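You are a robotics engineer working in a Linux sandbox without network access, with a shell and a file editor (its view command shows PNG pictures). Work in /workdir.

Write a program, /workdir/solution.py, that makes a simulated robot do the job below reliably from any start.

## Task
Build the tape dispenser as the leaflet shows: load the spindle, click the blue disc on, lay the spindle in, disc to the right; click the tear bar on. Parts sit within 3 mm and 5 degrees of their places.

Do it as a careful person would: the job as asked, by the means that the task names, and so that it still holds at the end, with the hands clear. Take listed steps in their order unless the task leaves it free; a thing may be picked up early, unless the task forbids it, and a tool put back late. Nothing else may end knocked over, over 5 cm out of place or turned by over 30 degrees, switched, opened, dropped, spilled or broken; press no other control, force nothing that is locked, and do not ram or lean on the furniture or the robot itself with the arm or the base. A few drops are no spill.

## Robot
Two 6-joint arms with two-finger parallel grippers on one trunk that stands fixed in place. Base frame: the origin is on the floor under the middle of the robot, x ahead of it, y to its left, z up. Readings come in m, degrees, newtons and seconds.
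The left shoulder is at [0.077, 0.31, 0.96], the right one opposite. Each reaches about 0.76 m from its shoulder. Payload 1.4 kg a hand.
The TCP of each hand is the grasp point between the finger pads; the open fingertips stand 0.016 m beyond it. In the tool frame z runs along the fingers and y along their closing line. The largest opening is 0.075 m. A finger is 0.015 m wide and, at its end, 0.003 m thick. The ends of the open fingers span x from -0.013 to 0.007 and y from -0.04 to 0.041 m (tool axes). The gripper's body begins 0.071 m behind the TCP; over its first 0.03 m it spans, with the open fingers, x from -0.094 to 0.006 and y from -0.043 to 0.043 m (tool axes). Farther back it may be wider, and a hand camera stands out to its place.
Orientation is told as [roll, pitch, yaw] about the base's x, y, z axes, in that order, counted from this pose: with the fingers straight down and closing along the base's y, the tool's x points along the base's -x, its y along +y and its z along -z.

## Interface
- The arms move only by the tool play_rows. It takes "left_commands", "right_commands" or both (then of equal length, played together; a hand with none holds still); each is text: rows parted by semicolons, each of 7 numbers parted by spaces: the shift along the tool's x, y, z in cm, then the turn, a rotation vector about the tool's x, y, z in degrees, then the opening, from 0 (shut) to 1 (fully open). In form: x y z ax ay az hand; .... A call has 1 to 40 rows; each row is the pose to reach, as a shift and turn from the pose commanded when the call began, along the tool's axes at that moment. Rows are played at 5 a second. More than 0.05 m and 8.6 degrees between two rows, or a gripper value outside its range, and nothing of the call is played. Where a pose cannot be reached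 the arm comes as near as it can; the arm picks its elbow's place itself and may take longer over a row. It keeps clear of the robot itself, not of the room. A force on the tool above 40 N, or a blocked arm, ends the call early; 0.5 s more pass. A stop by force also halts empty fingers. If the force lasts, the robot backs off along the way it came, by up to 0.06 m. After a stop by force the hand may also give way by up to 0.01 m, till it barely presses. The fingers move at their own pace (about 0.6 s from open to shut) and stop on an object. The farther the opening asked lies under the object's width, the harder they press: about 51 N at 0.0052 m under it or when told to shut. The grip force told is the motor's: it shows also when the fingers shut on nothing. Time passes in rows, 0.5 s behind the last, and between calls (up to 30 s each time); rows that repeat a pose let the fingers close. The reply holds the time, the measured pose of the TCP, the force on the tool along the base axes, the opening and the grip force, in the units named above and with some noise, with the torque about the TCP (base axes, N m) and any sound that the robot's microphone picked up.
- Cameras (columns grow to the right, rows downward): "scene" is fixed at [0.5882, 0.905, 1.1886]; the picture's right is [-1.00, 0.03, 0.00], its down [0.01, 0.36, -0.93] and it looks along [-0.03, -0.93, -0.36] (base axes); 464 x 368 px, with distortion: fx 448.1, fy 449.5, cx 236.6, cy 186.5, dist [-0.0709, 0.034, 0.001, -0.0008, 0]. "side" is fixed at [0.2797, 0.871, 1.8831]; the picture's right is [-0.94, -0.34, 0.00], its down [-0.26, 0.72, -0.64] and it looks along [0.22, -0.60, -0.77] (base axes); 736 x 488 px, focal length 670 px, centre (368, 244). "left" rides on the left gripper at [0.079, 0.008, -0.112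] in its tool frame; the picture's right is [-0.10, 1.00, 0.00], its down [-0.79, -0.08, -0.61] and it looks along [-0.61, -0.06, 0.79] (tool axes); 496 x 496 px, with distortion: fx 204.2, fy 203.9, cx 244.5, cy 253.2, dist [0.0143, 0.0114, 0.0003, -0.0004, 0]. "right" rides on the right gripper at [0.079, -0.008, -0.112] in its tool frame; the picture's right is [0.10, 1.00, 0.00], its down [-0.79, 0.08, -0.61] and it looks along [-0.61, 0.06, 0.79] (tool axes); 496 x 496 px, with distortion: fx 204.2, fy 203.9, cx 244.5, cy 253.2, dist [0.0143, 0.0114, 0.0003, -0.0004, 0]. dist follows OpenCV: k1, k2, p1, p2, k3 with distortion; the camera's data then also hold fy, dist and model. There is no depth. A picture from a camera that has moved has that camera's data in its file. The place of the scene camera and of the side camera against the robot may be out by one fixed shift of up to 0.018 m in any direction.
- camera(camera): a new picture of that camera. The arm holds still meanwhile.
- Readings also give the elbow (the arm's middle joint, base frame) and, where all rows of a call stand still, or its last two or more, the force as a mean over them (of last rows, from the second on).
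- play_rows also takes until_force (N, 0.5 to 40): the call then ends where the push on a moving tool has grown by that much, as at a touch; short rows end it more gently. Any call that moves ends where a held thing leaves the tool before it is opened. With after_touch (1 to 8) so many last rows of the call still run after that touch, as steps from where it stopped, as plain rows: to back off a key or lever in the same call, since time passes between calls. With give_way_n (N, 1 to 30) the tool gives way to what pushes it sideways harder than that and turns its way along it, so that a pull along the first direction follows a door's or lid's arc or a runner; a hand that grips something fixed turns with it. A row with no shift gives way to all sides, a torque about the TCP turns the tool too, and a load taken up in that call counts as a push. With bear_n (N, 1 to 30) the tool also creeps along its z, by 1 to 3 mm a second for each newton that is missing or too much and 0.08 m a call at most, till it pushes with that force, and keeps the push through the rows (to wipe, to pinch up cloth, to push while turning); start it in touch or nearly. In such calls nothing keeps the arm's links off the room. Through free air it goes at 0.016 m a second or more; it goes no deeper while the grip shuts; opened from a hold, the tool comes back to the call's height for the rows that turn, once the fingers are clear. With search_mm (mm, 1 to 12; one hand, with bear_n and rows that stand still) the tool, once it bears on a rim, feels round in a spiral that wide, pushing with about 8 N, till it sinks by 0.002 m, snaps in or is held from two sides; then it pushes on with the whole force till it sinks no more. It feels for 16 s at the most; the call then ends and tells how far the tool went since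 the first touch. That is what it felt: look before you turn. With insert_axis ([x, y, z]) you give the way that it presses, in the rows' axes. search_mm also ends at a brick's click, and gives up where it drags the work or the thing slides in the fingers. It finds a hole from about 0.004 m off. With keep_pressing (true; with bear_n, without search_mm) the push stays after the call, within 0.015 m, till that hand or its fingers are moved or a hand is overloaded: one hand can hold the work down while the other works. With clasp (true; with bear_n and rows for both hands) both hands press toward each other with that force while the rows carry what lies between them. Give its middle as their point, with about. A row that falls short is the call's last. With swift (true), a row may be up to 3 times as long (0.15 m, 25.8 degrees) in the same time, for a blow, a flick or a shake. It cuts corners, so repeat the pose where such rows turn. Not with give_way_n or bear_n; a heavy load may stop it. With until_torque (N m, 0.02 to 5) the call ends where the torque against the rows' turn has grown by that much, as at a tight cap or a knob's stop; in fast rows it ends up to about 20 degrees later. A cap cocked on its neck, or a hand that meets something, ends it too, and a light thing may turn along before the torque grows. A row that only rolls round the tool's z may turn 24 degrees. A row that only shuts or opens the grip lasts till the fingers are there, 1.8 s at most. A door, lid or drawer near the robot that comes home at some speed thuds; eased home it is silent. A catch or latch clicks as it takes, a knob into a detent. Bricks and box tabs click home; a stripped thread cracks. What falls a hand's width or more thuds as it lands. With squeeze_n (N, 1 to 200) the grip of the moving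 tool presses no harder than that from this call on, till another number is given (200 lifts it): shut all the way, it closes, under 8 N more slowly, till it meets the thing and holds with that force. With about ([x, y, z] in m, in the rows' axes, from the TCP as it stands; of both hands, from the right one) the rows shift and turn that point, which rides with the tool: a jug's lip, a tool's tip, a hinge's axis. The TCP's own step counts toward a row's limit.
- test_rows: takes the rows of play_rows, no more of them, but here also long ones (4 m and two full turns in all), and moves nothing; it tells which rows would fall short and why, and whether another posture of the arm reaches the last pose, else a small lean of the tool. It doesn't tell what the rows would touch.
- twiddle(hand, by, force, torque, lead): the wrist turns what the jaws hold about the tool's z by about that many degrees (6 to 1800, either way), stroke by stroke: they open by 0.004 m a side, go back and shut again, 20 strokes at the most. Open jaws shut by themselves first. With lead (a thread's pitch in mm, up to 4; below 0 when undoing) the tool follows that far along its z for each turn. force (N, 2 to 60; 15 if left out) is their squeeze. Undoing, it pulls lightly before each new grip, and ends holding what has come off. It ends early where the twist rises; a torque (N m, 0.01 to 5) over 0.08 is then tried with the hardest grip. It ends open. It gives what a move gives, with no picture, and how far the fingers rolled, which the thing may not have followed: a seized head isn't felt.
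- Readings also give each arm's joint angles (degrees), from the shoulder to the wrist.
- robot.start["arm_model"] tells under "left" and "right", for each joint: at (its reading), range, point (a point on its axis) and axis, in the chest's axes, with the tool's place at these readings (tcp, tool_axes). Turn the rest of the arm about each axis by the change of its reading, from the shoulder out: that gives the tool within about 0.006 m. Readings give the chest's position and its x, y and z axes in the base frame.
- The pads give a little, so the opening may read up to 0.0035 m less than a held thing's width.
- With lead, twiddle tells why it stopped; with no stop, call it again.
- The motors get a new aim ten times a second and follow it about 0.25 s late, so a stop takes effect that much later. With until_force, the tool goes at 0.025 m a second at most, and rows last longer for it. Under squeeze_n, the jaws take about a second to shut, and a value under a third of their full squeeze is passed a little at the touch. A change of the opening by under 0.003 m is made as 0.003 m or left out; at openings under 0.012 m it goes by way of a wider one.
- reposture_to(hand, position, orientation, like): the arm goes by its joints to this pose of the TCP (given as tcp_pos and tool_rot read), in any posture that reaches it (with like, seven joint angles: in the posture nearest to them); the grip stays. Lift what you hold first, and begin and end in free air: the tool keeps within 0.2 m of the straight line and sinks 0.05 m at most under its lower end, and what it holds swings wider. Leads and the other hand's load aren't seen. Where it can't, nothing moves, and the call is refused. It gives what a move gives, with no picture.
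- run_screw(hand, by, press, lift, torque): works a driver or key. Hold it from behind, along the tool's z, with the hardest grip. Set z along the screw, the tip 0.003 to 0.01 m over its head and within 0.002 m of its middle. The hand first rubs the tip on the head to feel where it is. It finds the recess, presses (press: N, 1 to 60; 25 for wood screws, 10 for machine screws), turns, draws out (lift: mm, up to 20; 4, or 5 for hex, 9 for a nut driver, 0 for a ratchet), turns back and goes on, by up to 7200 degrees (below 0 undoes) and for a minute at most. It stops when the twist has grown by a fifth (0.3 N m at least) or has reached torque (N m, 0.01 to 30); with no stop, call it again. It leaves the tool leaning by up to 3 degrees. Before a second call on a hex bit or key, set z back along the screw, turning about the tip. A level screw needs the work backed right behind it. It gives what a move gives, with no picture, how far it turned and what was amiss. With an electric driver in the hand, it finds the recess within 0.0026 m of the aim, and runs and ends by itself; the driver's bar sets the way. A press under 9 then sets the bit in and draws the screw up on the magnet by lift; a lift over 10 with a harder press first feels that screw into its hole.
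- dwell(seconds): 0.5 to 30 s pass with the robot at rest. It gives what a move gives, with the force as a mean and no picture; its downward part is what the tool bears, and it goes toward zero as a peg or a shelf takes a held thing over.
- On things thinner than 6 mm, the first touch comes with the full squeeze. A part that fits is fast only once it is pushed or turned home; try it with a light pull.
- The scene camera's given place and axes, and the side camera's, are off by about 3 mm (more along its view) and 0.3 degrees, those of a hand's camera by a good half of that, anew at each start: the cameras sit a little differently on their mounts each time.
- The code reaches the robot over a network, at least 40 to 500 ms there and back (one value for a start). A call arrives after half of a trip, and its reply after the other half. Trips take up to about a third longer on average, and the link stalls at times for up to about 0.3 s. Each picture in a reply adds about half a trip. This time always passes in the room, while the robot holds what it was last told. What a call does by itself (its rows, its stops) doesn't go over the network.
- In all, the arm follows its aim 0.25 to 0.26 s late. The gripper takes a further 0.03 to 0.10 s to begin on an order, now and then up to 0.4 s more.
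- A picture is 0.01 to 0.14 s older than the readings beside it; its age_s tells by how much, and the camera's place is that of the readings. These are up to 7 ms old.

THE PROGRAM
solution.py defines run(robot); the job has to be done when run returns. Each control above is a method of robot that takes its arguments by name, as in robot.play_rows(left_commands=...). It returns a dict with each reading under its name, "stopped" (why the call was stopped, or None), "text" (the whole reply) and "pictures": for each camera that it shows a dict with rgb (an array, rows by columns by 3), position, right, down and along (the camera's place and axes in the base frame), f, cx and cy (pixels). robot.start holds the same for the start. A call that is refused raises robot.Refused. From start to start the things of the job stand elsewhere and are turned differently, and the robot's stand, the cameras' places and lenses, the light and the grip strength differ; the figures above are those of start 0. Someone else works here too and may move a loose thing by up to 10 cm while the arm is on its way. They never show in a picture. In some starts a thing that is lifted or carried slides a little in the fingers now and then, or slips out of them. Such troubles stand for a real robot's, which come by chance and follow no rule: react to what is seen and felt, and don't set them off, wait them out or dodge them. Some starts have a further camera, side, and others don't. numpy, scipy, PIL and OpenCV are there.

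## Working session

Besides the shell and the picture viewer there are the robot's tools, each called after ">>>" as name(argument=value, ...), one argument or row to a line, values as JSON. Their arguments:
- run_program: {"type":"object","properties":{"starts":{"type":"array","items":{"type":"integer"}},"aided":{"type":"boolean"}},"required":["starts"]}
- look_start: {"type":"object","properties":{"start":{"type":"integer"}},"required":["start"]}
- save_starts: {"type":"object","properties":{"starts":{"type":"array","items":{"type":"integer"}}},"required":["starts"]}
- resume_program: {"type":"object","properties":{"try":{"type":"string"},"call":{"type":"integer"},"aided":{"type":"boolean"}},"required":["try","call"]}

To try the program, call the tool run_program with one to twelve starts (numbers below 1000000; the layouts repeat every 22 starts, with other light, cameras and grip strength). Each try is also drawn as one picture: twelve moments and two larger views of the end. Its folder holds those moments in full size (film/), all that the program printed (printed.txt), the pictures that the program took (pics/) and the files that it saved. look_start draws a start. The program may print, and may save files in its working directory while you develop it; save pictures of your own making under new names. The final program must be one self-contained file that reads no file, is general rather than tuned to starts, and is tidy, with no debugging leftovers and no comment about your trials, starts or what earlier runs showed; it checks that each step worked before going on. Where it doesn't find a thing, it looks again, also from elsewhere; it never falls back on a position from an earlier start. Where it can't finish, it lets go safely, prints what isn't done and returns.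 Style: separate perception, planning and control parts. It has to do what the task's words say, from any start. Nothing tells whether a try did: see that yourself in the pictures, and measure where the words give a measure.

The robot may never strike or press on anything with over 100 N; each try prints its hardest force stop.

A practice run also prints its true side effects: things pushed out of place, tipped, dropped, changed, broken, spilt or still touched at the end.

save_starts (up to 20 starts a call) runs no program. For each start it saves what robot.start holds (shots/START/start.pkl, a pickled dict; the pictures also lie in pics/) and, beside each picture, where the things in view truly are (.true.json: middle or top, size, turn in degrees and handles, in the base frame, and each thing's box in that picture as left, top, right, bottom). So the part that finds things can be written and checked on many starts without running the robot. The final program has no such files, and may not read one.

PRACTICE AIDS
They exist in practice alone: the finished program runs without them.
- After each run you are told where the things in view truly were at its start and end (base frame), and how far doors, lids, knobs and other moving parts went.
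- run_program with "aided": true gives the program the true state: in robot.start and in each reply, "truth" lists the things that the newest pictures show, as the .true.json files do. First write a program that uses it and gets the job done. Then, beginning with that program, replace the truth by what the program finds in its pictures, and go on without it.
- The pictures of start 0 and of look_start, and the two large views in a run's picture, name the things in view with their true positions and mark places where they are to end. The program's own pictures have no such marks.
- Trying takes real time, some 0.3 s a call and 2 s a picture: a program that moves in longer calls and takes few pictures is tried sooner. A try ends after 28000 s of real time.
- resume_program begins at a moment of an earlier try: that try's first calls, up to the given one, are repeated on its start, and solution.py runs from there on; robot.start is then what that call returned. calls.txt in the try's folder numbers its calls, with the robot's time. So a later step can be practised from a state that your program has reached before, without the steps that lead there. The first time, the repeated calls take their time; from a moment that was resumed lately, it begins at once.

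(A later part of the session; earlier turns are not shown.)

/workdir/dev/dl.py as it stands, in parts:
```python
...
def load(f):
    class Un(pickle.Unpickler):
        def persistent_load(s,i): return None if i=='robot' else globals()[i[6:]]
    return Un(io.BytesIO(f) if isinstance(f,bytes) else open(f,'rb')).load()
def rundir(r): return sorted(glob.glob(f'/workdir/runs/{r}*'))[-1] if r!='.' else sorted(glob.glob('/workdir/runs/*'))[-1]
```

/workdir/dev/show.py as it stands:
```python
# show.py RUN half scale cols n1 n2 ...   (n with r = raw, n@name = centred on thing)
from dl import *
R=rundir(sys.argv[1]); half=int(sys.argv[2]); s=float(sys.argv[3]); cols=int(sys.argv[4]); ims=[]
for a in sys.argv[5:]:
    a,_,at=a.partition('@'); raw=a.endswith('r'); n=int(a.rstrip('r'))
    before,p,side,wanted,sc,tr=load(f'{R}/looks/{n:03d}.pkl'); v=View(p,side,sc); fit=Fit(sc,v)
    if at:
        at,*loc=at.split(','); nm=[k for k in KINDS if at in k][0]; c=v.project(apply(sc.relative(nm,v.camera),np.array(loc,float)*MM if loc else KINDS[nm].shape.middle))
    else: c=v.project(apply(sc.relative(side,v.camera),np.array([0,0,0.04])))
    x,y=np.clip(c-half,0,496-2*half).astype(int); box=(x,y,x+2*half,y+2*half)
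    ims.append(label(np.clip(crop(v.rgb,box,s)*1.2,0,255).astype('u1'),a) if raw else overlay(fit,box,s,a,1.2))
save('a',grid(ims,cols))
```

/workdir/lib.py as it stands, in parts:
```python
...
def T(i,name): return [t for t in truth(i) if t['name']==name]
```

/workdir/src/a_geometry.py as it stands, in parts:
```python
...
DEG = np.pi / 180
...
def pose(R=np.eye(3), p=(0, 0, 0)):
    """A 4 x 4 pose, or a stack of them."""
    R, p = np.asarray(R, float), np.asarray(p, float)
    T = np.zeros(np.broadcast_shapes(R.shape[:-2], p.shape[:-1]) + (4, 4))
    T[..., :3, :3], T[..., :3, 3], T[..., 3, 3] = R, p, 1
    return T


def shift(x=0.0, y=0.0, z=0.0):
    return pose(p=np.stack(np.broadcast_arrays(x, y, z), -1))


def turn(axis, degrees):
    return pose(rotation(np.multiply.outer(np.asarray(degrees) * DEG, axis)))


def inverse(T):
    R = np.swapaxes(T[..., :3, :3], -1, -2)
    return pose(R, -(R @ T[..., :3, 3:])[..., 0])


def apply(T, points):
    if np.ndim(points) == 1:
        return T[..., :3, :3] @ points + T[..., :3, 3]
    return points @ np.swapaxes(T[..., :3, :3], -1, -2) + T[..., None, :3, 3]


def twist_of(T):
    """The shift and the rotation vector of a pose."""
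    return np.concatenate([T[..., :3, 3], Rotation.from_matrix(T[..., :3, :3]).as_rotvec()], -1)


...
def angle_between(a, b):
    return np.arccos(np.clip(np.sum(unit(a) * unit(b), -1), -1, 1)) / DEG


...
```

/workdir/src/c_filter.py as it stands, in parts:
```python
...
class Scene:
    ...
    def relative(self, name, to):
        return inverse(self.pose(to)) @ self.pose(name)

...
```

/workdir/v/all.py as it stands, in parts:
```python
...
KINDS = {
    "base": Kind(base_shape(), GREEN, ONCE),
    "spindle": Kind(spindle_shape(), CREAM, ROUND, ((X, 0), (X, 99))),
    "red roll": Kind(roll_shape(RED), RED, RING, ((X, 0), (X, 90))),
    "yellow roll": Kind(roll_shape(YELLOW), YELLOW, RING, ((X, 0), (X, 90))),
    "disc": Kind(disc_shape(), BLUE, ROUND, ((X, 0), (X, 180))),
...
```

```bash
cd /workdir; grep '  ! ' runs/026_start0/dev.txt | sed -n '1,3p;60,61p' | cut -c1-600; cat dev/dl.py
```

```text
   ! 381 {'stopped': 'stopped in row 4 (right hand): the force on the tool passed its limit at 45 N (the readings are from after the stop); the commanded pose is now the measured one', 'stops so far': '1, the hardest at 45 N', 'stopped in row 4 (right hand)': 'the force on the tool passed its limit at 45 N (the readings are from after the stop); the commanded pose is now the measured one'}
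   ! 382 {'stops so far': '1, the hardest at 45 N'}
   ! 383 {'stops so far': '1, the hardest at 45 N'}
   ! 469 {'stops so far': '1, the hardest at 45 N'}
   ! 471 {'stops so far': '1, the hardest at 45 N'}
import sys, glob, pickle, types, time
sys.path.insert(0,'/workdir')
import lib
from lib import save, grid, label, crop
exec(compile(''.join(open(f).read() for f in sorted(glob.glob('/workdir/src/*.py'))),'/workdir/v/all.py','exec'))
open('/workdir/v/all.py','w').write(''.join(open(f).read() for f in sorted(glob.glob('/workdir/src/*.py'))))
np.set_printoptions(precision=2,suppress=True,linewidth=200)
U=np.array([1000]*3+[1/DEG]*3)
def survey(i): return pickle.load(open(glob.glob(f'/workdir/runs/00[78]_start{i}/log.pkl')[0],'rb'))
def pics(L): return [list(r['pictures'].items())[0] for n,k,r in L if n=='camera']
TN={'dispenser base':('base',.0485),'side plate board':('plate board',.012),'tape roll board':('roll board',.022),'side plate':('plate',.0465),'blue end disc':('disc',.007),'red tape roll':('red roll',0),'yellow tape roll':('yellow roll',0),'spacer ring':('spacer',0),'tape spindle':('spindle',.0695),'tear bar':('tear bar',.0075)}
def true_poses(tr):
    out={}
    for t in tr:
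        if t['name'] in TN:
            n,h=TN[t['name']]
            if n=='plate': n='second plate' if 'first plate' in out else 'first plate'
            R=turn(Z,t['yaw']+90)
            if n=='tear bar' and t['tilt']>60: R=R@turn(Y,90)
            T=pose(p=t['centre'])@R@shift(z=-h)
            if n in FIXTURES: T[2,3]=0.75
            out[n]=(T,t['tilt'])
    return out
def overlay(fit,box=None,s=1,text='',gain=1):
    v=fit.view; box=box or (0,0,*v.size); im=np.clip(crop(v.rgb,box,s)*gain,0,255).astype('u1'); B=fit.bodies()
    for e in [fit.edges(n,B,True) for n in B if n in KINDS]+([fit.finger_edges()] if fit.scene.opening[v.side]>0.074 else []):
        for p,a,b in zip((e.pixels-box[:2]+.5)*s-.5,e.behind,e.ahead):
            cv2.circle(im,tuple(np.round(p*8).astype(int)),4 if s<2 else 7,(0,255,255) if a!=b else (255,0,255),-1,cv2.LINE_AA,3)
    return label(im,text)
def set_arm(sc,side,p): sc.read_arm(side,camera_pose(p)@inverse(sc.mounts[side]))
new_scene=Scene
import io
def load(f):
    class Un(pickle.Unpickler):
        def persistent_load(s,i): return None if i=='robot' else globals()[i[6:]]
    return Un(io.BytesIO(f) if isinstance(f,bytes) else open(f,'rb')).load()
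def rundir(r): return sorted(glob.glob(f'/workdir/runs/{r}*'))[-1] if r!='.' else sorted(glob.glob('/workdir/runs/*'))[-1]
```

```bash
cd /workdir/dev; export OMP_NUM_THREADS=1 OPENBLAS_NUM_THREADS=1; python show.py 026_start0 90 2.6 3 52 56 63 66 66r 134 && echo ok
```

```text
ok
```

View /workdir/v/a.png

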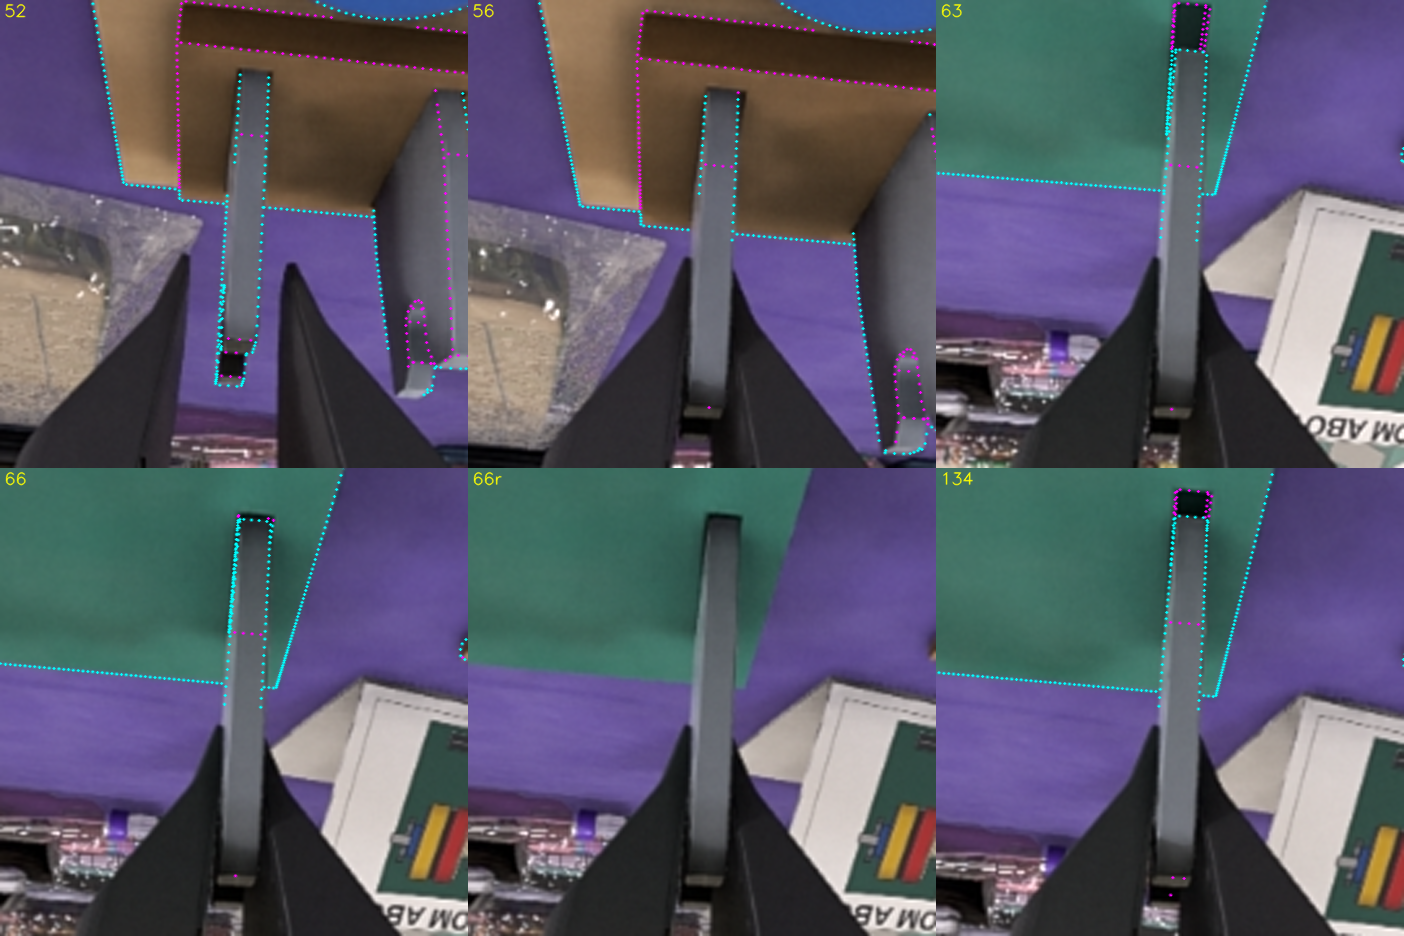

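```bash
cd /workdir/dev; export OMP_NUM_THREADS=1 OPENBLAS_NUM_THREADS=1; cat > t17.py <<'E'
from dl import *
R=rundir(sys.argv[1])
for n in map(int,sys.argv[2:]):
    before,p,side,wanted,sc,tr=load(f'{R}/looks/{n:03d}.pkl'); tr=tr['things'] if isinstance(tr,dict) else tr
    b=[t for t in tr if t['name']=='dispenser base'][0]; nm=[k for k in KINDS if sc.nodes[k].parent==side][0]
    mid=apply(sc.pose(nm),KINDS[nm].shape.middle)
    t=min((t for t in tr if t['name']=='side plate'),key=lambda t:np.linalg.norm(t['centre']-mid))
    B=pose(p=b['centre'])@turn(Z,b['yaw']+90)@shift(z=-.0485)
    if n==int(sys.argv[2]): print(b); print(t)
    print(n,'true in base',apply(inverse(B),np.array(t['centre']))*1000,'yaw',t['yaw']-b['yaw'],'tilt',t['tilt'],'est',apply(inverse(sc.pose('base')),mid)*1000,twist_of(sc.relative(nm,'base'))[3:]/DEG,'tool',twist_of(inverse(sc.relative(side,'base'))@sc.relative(side,'base')@pose())[0], angle_between(sc.pose(side)[:3,2],-Z), 'in hand',twist_of(sc.relative(nm,side))[:3]*1000)
E
python t17.py 026_start0 60 63 66 68 74 82 134; grep -v '  ! ' ../runs/021_start3/dev.txt | grep -A22 -m1 'plate 5' | cut -c1-150 | head -5; grep -n 'go \|seen' ../runs/022_start3/dev.txt | head -40
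```

```text
{'name': 'dispenser base', 'centre': [0.514, -0.053, 0.798], 'size': [0.132, 0.21, 0.097], 'yaw': -92.0, 'tilt': 0, 'foot_top_z': [0.75, 0.847]}
{'name': 'side plate', 'centre': [0.549, -0.009, 0.85], 'size': [0.008, 0.056, 0.093], 'yaw': -93.0, 'tilt': 1, 'foot_top_z': [0.803, 0.897]}
60 true in base [ 33.44  45.19 100.5 ] yaw -1.0 tilt 1 est [ 32.73  45.4  101.86] [-0.25  0.73  0.76] tool 0.0 29.189199035730972 in hand [29.69  0.72 53.96]
63 true in base [35.3  49.26 84.5 ] yaw -2.0 tilt 10 est [34.26 49.07 85.56] [  0.29 -10.65   0.03] tool 0.0 40.00095207698716 in hand [29.74  0.69 53.92]
66 true in base [32.3  49.16 75.5 ] yaw -1.0 tilt 9 est [30.42 48.86 76.95] [ -0.   -10.95   0.8 ] tool 0.0 39.446836279357115 in hand [29.15  0.78 53.9 ]
68 true in base [32.3  49.16 75.5 ] yaw -1.0 tilt 9 est [30.54 49.08 76.92] [ -0.28 -10.62   1.02] tool 0.0 38.881359313068366 in hand [29.04  0.79 53.52]
74 true in base [34.34 48.23 76.5 ] yaw -2.0 tilt 8 est [31.25 48.71 78.31] [ -0.15 -10.55   0.31] tool 0.0 38.444959037871094 in hand [29.59  0.75 52.98]
82 true in base [36.3 49.3 75.5] yaw -1.0 tilt 8 est [32.25 48.85 77.95] [ -0.05 -10.32   0.93] tool 0.0 37.614544463436985 in hand [29.6   0.72 51.89]
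134 true in base [40.3  49.44 75.5 ] yaw -2.0 tilt 4 est [31.17 49.14 81.89] [ -0.36 -10.66   0.82] tool 0.0 34.21879435886694 in hand [29.57  0.86 47.38]
 22 look r 1.7s first plate 59/0.82  true-est [ 3.3 -4.1  0.4] low 806 tilt 1/1
CHECKPOINT 22 picked first plate
 24 look r 1.5s base 167/0.86 first plate 59/0.55  true-est [ 3.1 -4.9  0.9] low 806 tilt 1/0
 27 look r 1.4s base 210/0.80 first plate 66/0.36  true-est [ 0.3 -3.7  0.5] low 783 tilt 9/10
 27   seen off [ 5.   0.6 24.9] rot [ -0.4 -10.1  -0. ] F [ 1.7  2.4 -1.1]
3:154   seen off [-0.6  0.5 43.3] rot [0.1 0.2 0.2] F [-0.8  0.8  1.2]
4:155   go 37.3/0 off [-0.3  0.2 37.9] rot [0.1 0.2 0.2] F [-0.4  0.5  1.6]
5:156   go 31.9/0 off [-0.6  0.1 31.7] rot [ 0. -0. -0.] F [ 1.2 -0.3  1.3]
6:157   go 25.7/0 off [-0.2 -0.1 25.2] rot [-0.  -0.2 -0. ] F [ 0.  -0.2  1.6]
7:158   go 19.2/0 off [-0.8  0.3 18.6] rot [ 0. -0.  0.] F [-1.2 -0.4  0.8]
8:159   go 12.6/0 off [-0.8  0.2 12.8] rot [-0.  -0.1 -0. ] F [-0.1 -0.7  2. ]
9:160   go 6.8/0 off [-1.   0.3  6.4] rot [ 0. -0. -0.] F [-0.3 -0.3  1.7]
11:161   seen off [-0.5  0.5  6.6] rot [-0.1 -0.1  0.6] F [-0.3 -0.3  1.7]
12:162   go 0.0/10 off [-1.3  0.3  2.6] rot [0.1 0.3 0.1] F [-1.6  0.7 14.6]
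14:163   seen off [ 0.2 -0.5  0.9] rot [-0.6 -0.4  0.4] F [-1.6  0.7 14.6]
16:164   go -1.1/20 off [-3.1  1.   1.6] rot [0.3 0.5 0.3] F [-0.7  2.3 19.2]
18:165   seen off [ 0.  -0.4 -0.5] rot [-0.4 -0.3  0.6] F [-0.7  2.3 19.2]
19:166   go -2.5/30 off [-6.6  2.9 -2.1] rot [0.4 1.4 0.4] F [-0.8  0.5 23.7]
21:167   seen off [ 0.1 -0.4 -0.5] rot [-0.7 -0.2  0.4] F [-0.8  0.5 23.7]
```

```bash
cd /workdir/dev; export OMP_NUM_THREADS=1 OPENBLAS_NUM_THREADS=1; cat > t17.py <<'E'
from dl import *
R=rundir(sys.argv[1])
for n in map(int,sys.argv[2:]):
    before,p,side,wanted,sc,tr=load(f'{R}/looks/{n:03d}.pkl'); tr=tr['things'] if isinstance(tr,dict) else tr
    nm='second plate'; T=sc.relative(nm,side)
    yaw=lambda k:np.arctan2(sc.pose(k)[1,0],sc.pose(k)[0,0])/DEG
    mid=apply(sc.pose(nm),KINDS[nm].shape.middle)
    t=min((t for t in tr if t['name']=='side plate'),key=lambda t:np.linalg.norm(t['centre']-mid))
    b=[t['yaw']+90 for t in tr if t['name']=='dispenser base']
    print(n,'normal in hand',T[:3,1]/DEG,'yaw est plate %.1f true %s; base est %.1f true %s'%(yaw(nm),t['yaw']+90,yaw('base'),b),'mount',twist_of(inverse(sc.mounts[side])@sc.nodes[side+' camera'].local)*U, 'w',sc.opening[side])
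E
python t17.py 026_start0 50 52 56 58 60 63 66 68 74 82 134; python show.py 026_start0 45 7 2 63@second,-28,0,20 63r@second,-28,0,20 63@second,-22,0,80 63r@second,-22,0,80
```

```text
50 normal in hand [ 0.14 57.29  0.27] yaw est plate -1.2 true 0.0; base est -3.4 true [-2.0] mount [-0.74 -0.96  0.02  0.02 -0.01 -0.02] w 0.0749
52 normal in hand [ 0.39 57.29 -0.33] yaw est plate -1.0 true 0.0; base est -3.4 true [-2.0] mount [-0.74 -0.96  0.03  0.02 -0.01 -0.02] w 0.0262
56 normal in hand [ 0.47 57.29 -0.42] yaw est plate -0.4 true 0.0; base est -3.4 true [-2.0] mount [-0.71 -0.96  0.03  0.03 -0.02 -0.02] w 0.007
58 normal in hand [ 0.64 57.28 -1.14] yaw est plate 0.1 true 0.0; base est -3.4 true [-2.0] mount [-0.67 -0.96  0.03  0.02 -0.03 -0.01] w 0.007
60 normal in hand [ 1.09 57.26 -1.66] yaw est plate -2.7 true -3.0; base est -3.4 true [-2.0] mount [-0.68 -0.96 -0.01  0.01 -0.03 -0.01] w 0.007
63 normal in hand [ 1.3  57.25 -1.75] yaw est plate -3.4 true -4.0; base est -3.4 true [-2.0] mount [-0.68 -1.01  0.05  0.   -0.02 -0.01] w 0.007
66 normal in hand [ 1.35 57.25 -1.86] yaw est plate -2.6 true -3.0; base est -3.4 true [-2.0] mount [-0.68 -1.01  0.06  0.01 -0.02 -0.01] w 0.007
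68 normal in hand [ 1.42 57.25 -1.9 ] yaw est plate -2.3 true -3.0; base est -3.4 true [-2.0] mount [-0.68 -1.01  0.06  0.01 -0.02 -0.01] w 0.007
74 normal in hand [ 1.52 57.24 -1.93] yaw est plate -3.1 true -4.0; base est -3.4 true [-2.0] mount [-0.68 -1.01  0.06  0.01 -0.02 -0.01] w 0.007
82 normal in hand [ 1.53 57.24 -1.92] yaw est plate -2.4 true -3.0; base est -3.4 true [-2.0] mount [-0.68 -1.01  0.06  0.01 -0.02 -0.  ] w 0.007
134 normal in hand [ 2.11 57.21 -2.27] yaw est plate -2.5 true -4.0; base est -3.4 true [-2.0] mount [-0.68 -1.02  0.06  0.   -0.02 -0.  ] w 0.007
```

View /workdir/v/a.png

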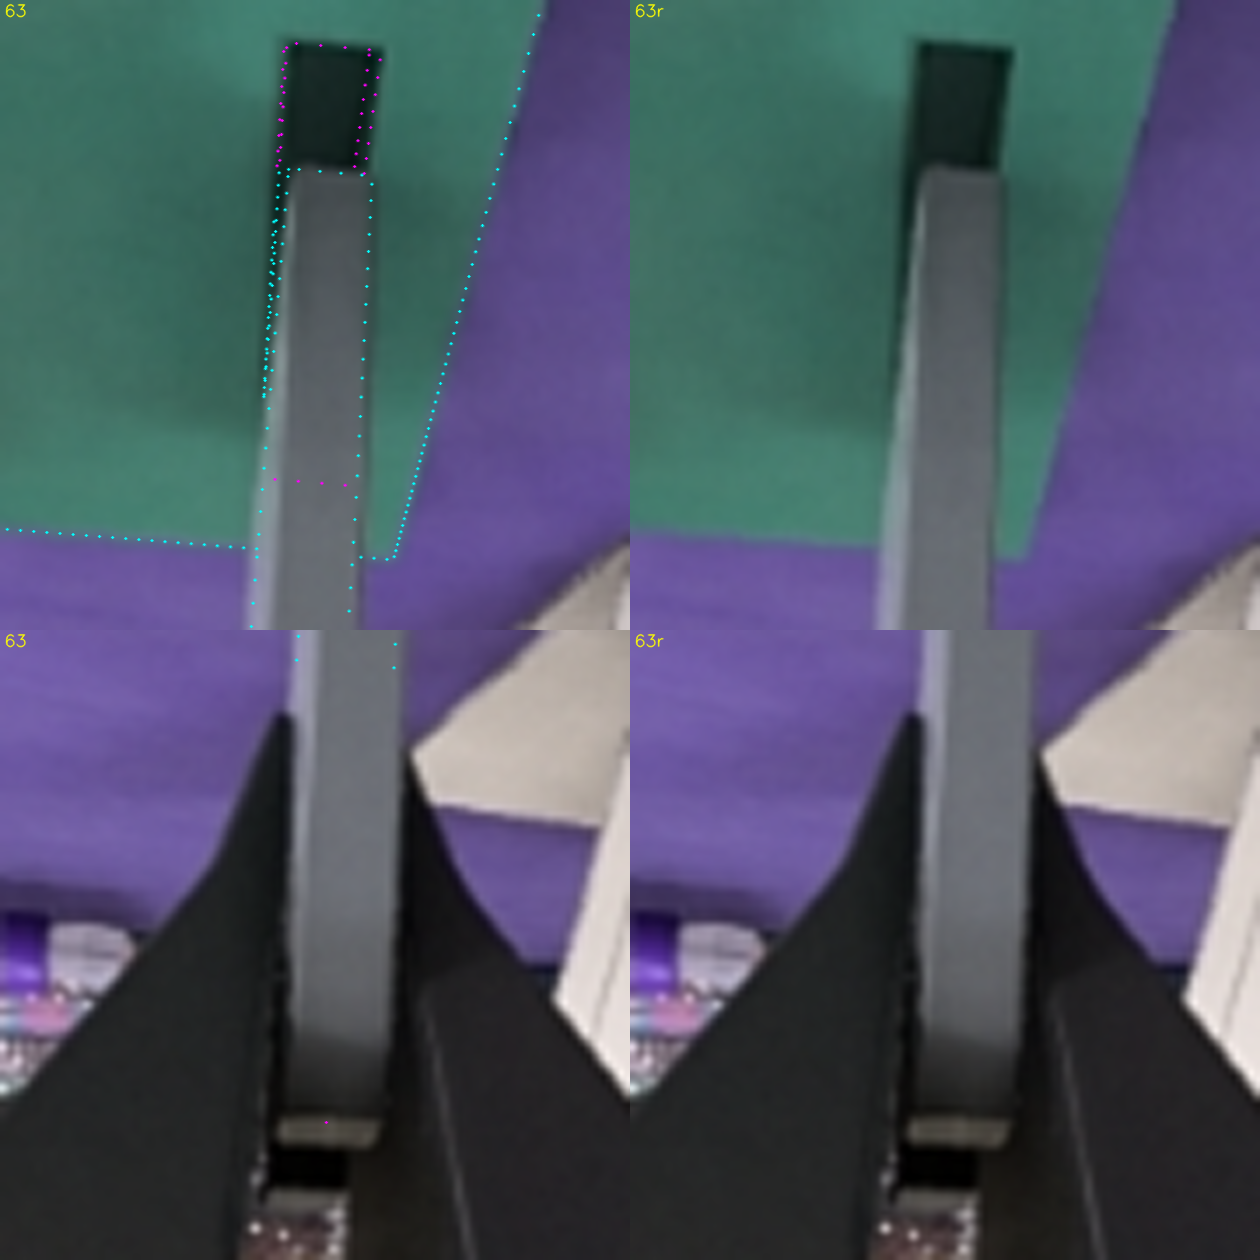

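```bash
cd /workdir; grep -v "  ! [0-9]* {'stops so far" runs/026_start1/dev.txt | sed -e "s/ (the readings.*//" | awk '/CHECKPOINT 2[01][0-9]/{p=1} p' | sed -n '1,110p' | cut -c1-170
```

```text
CHECKPOINT 219 STEP notches #0 t=717s
PLAN tear bar right cost 12.4 pitch 0 w 18 via table [300.  40.   0.]
222 look r 1.4s tear bar 72/0.77  true-est [-15.8   4.    3.3] low 758 tilt 0/2
224 look r 1.1s tear bar 86/0.74  true-est [-15.7   4.    3.4] low 758 tilt 0/2
228 look r 1.5s tear bar 45/0.77  true-est [-15.9   4.1   4.3] low 758 tilt 0/2
230 look r 1.5s tear bar 45/0.82  true-est [-15.5   3.8   3.5] low 808 tilt 1/2
232 look r 1.6s tear bar 45/0.83  true-est [-7.9  3.7  4.1] low 800 tilt 1/1
232   seen off [ 0.6  1.4 48.6] rot [ 0.2  0.5 -0.2] F [-3.8 -5.2  0.2]
234 look r 1.5s tear bar 45/0.81  true-est [-8.6  3.1  4.4] low 780 tilt 1/0
234   seen off [ 0.5  0.  28.3] rot [-0.  -0.2 -0.2] F [-0.1 -0.4  1.6]
235   go 22.3 off [ 0.4 -0.2 21.5] rot [ 0.  -0.1  0.2] F [-0.  -0.5  1.8]
236   go 15.5 off [-0.2  0.5 14.1] rot [0.1 0.1 0.2] F [-3.5 -4.6  0.6]
237   go 8.1 off [-1.  -1.1  6. ] rot [ 0.  0. -0.] F [1.3 0.9 0.6]
238 look r 1.9s tear bar 45/0.76 MISSED {'plate board'} true-est [-8.1  3.6  4.7] low 758 tilt 1/0
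238   seen off [-1.  -1.6  6.1] rot [-0.  -0.1 -0. ] F [1.3 0.9 0.6]
239   go 0.1 off [1.7 2.1 0.6] rot [ 0.2 -0.3 -0.1] F [-4.  -4.3  1.1]
240 look r 1.9s tear bar 45/0.77 MISSED {'plate board'} true-est [-8.2  3.2  4.7] low 753 tilt 1/0
240   seen off [1.2 1.8 1.1] rot [ 0.1 -0.4 -0. ] F [-4.  -4.3  1.1]
244 look r 1.4s tear bar 72/0.77  true-est [-7.3  4.2  1.2] low 750 tilt 0/2
INSPECT not snapped tear bar table off [ 0.1  0.6  0.6 -1.9  1.   0.1] sd [0.6 0.6 1.4 1.  1.8 0.3]
CHECKPOINT 244 STEP notches #1 t=798s
PLAN tear bar left cost 6.5 pitch 40 w 70 
247 look l 1.5s tear bar 47/0.72  true-est [-7.5  4.   2.7] low 750 tilt 0/2
249 look l 1.2s tear bar 56/0.58  true-est [-7.4  4.   2.7] low 750 tilt 0/2
254 look l 2.0s tear bar 36/0.23 MISSED {'tear bar'} true-est [-6.9  4.1  4. ] low 750 tilt 0/2
256 look l 1.4s tear bar 34/0.82  true-est [-7.8  4.8  2.7] low 799 tilt 0/3
258 look l 1.3s base 192/0.80 tear bar 34/0.75  true-est [-10.6  -8.5   3.7] low 873 tilt 4/1
258   seen off [ 0.9  1.  37.1] rot [-0.3  0.5 -0.2] F [-8.5  4.7 -1.3]
261 look l 1.9s base 249/0.78 tear bar 34/0.77  true-est [-9.9 -8.3  3.6] low 847 tilt 11/10
261   seen off [-0.4 -4.  12.1] rot [10.1  2.7  0.5] F [-6.2  2.9 -1.6]
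262   go 6.1 off [-1.5 -2.9  9. ] rot [10.2  0.5 -0.3] F [-8.8  3.6 -0.7]
263   go 3.0 off [-2.2 -2.7  4. ] rot [10.4  0.6  0.1] F [-0.7  0.4  1. ]
264 look l 1.9s base 230/0.79 tear bar 34/0.71  true-est [-9.8 -8.9  4. ] low 838 tilt 12/10
264   seen off [-2.6 -2.6  3.7] rot [10.3  2.8  0.2] F [-0.7  0.4  1. ]
265   go 3.7 off [-3.5  1.8  5.6] rot [9.8 0.7 0.2] F [-9.2  6.2 -1.1]
266   go 2.6 off [-4.9  1.6  4.6] rot [4.5 0.7 0.3] F [ 2.5 -1.1  2.9]
266   go 1.5 off [-4.9  1.6  4.6] rot [4.5 0.7 0.3] F [ 2.5 -1.1  2.9]
SETBACK out of the left arm's reach
CHECKPOINT 267 STEP notches #2 t=885s
PLAN tear bar left cost 0.3 pitch 40 w 70 
269 look l 1.6s base 293/0.71 tear bar 34/0.73  true-est [-21.7  -2.7   2.9] low 848 tilt 11/2
269   seen off [21.9 -8.8 13.4] rot [-1.  -1.1 -0.4] F [-11.4   6.2  -2.7]
SETBACK out of the left arm's reach
CHECKPOINT 270 STEP notches #3 t=895s
PLAN tear bar left cost 2.0 pitch 40 w 70 
   ! 271 {'stopped': 'stopped in row 3 (left hand): the force on the tool passed its limit at 40 N
SETBACK the left arm stopped: stopped in row 3 (left hand): the force on the tool passed its limit at 40 N
CHECKPOINT 272 STEP notches #4 t=900s
PLAN tear bar left cost 2.0 pitch 40 w 70 
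   ! 273 {'stopped': 'stopped (left hand): the force on the tool passed its limit at 40 N
   ! 274 {'stopped': 'stopped in row 8 (left hand): the force on the tool passed its limit at 40 N
SETBACK the left arm stopped: stopped in row 8 (left hand): the force on the tool passed its limit at 40 N
CHECKPOINT 275 STEP notches #5 t=913s
PLAN tear bar left cost 2.0 pitch 40 w 70 
278 look l 1.6s base 265/0.76 tear bar 34/0.78  true-est [-20.8  -3.4   3.8] low 856 tilt 11/1
278   seen off [21.7 -9.7 20.3] rot [-0.4  0.   0.2] F [-5.3  2.9 -0.7]
SETBACK out of the left arm's reach
CHECKPOINT 279 STEP notches #6 t=926s
PLAN tear bar left cost 1.8 pitch 40 w 70 
   ! 280 {'stopped': 'stopped in row 3 (left hand): the force on the tool passed its limit at 40 N
SETBACK the left arm stopped: stopped in row 3 (left hand): the force on the tool passed its limit at 40 N
CHECKPOINT 281 STEP notches #7 t=932s
PLAN tear bar left cost 1.8 pitch 40 w 70 
   ! 283 {'stopped': 'stopped in row 4 (left hand): the force on the tool passed its limit at 40 N
SETBACK the left arm stopped: stopped in row 4 (left hand): the force on the tool passed its limit at 40 N
CHECKPOINT 284 STEP notches #8 t=941s
PLAN tear bar left cost 1.8 pitch 40 w 70 
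287 look l 3.1s base 351/0.69 tear bar 34/0.61  true-est [-18.9  -3.5   3.1] low 825 tilt 16/6
287   seen off [ 38.5 -16.9  -8. ] rot [-2.4 -5.7  0.3] F [-9.1  4.9 -2.1]
290 look l 1.5s base 311/0.69 tear bar 34/0.73  true-est [-18.1  -6.7   3.4] low 827 tilt 18/10
290   seen off [19.7 -7.2 -6.7] rot [ 9.1 -4.2  0.5] F [-8.5  2.9 -0.3]
SETBACK out of the left arm's reach
CHECKPOINT 291 STEP notches #9 t=968s
PLAN tear bar left cost 1.1 pitch 40 w 70 
293 look l 1.5s base 333/0.74 tear bar 34/0.73  true-est [-17.6  -5.8   3.4] low 830 tilt 15/5
293   seen off [ 33.  -16.6  -3.2] rot [-2.2 -4.4  0.7] F [-1.   0.9 -0.7]
296 look l 1.7s base 303/0.66 tear bar 34/0.69  true-est [-17.4  -6.2   3.7] low 828 tilt 18/10
296   seen off [19.5 -7.6 -5.9] rot [ 9.1 -5.   0.9] F [-3.9  0.9  0.8]
299 look l 1.9s base 316/0.70 tear bar 34/0.75  true-est [-17.1  -6.3   4. ] low 824 tilt 18/9
299   seen off [ 20.5 -10.9  -9.7] rot [ 8.  -5.   0.3] F [-11.9   3.6   0.5]
302 look l 1.6s base 267/0.72 tear bar 34/0.73  true-est [-17.7  -6.8   3.3] low 832 tilt 17/9
302   seen off [ 18.1 -10.4  -1.2] rot [ 8.5 -3.8  1. ] F [-8.   1.8 -0.7]
303   go -1.2 off [ 25.7  -3.2 -10.9] rot [ 8.  -2.3  0.6] F [ 3.1 -2.   1.9]
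304   go -1.2 off [ 26.9  -2.4 -21.2] rot [ 3.  -2.9  0. ] F [-9.5  5.3 -0.7]
305   go -1.2 off [ 26.1  -2.  -22.1] rot [-1.7 -2.5  0.2] F [-6.5  3.9  0.5]
306 look l 1.5s base 401/0.73 tear bar 34/0.69  true-est [-17.3  -6.8   3.5] low 811 tilt 13/2
306   seen off [ 25.2  -3.7 -22.3] rot [-1.7 -1.1  0.3] F [-6.5  3.9  0.5]
310 look l 2.1s tear bar 47/0.02 MISSED {'tear bar'} true-est [-53.9   2.6 -53.6] low 780 tilt 0/0
INSPECT not snapped tear bar table off [ 0.  0.  0.  0. -0.  0.] sd [0.7 0.7 3.  3.  3.  1. ]
CHECKPOINT 310 STEP notches #10 t=1045s
PLAN spindle left cost 4.8 pitch 30 w 12 
312 look l 1.3s spindle 283/0.64  true-est [-8.4  0.9  3.3] low 767 tilt 0/0
314 look l 1.2s spindle 317/0.65  true-est [-8.2  1.   3.3] low 767 tilt 0/0
320 look l 2.0s spindle 310/0.65  true-est [-8.3  1.5  3.3] low 767 tilt 0/0
322 look l 1.9s spindle 302/0.66  true-est [-7.8  1.9  2.8] low 811 tilt 3/3
325 look l 2.3s base 172/0.48 spindle 298/0.63 MISSED {'plate board'} true-est [-13.8  -1.5   5.7] low 835 tilt 90/90
325   seen off [-4.4 -8.1 58.5] rot [ 0.4 -0.3  1.2] F [-1.6  1.1  3.9]
328 look l 2.2s base 171/0.50 spindle 295/0.60 MISSED {'plate board'} true-est [-14.5  -1.7   5.7] low 809 tilt 95/95
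328   seen off [ 3.9 -0.6 34.1] rot [ 5.5 -0.9  0.6] F [-3.5 -0.2  4.4]
331 look l 2.3s base 170/0.51 spindle 296/0.61 MISSED {'plate board'} true-est [-14.6  -1.    5.2] low 809 tilt 95/95
331   seen off [ 4.5  2.  33.9] rot [ 5.1 -1.5  0.3] F [-0.1  0.9  3.8]
334 look l 2.1s base 176/0.54 spindle 293/0.63 MISSED {'plate board'} true-est [-14.8  -1.8   5.3] low 810 tilt 94/94
334   seen off [ 0.6  2.1 33.8] rot [ 3.8  1.5 -0.5] F [ 1.7  0.1 -0.8]
335   go 27.8 off [-0.7  0.8 32.4] rot [6.1 0.2 0.4] F [-4.8 -1.3  4.5]
336 look l 2.1s base 180/0.53 spindle 292/0.63 MISSED {'plate board'} true-est [-14.   -1.3   5.2] low 808 tilt 96/96
336   seen off [-0.9  1.7 33.2] rot [6.1 0.2 0.2] F [-4.8 -1.3  4.5]
337   go 36.2 off [ 1.4  1.6 35. ] rot [ 2.7  0.6 -0.4] F [ 3.5  0.7 -3.1]
340 look l 2.0s base 179/0.55 spindle 293/0.65 MISSED {'plate board'} true-est [-14.   -1.7   4.5] low 807 tilt 92/93
340   seen off [ 0.4  3.2 30.3] rot [ 2.8  0.7 -0.5] F [ 3.8  1.3 -5.9]
341   go 25.5 off [ 0.6 -0.6 14.5] rot [ 2.3 -0.2 -0.1] F [-2.  -1.2 -0.8]
```

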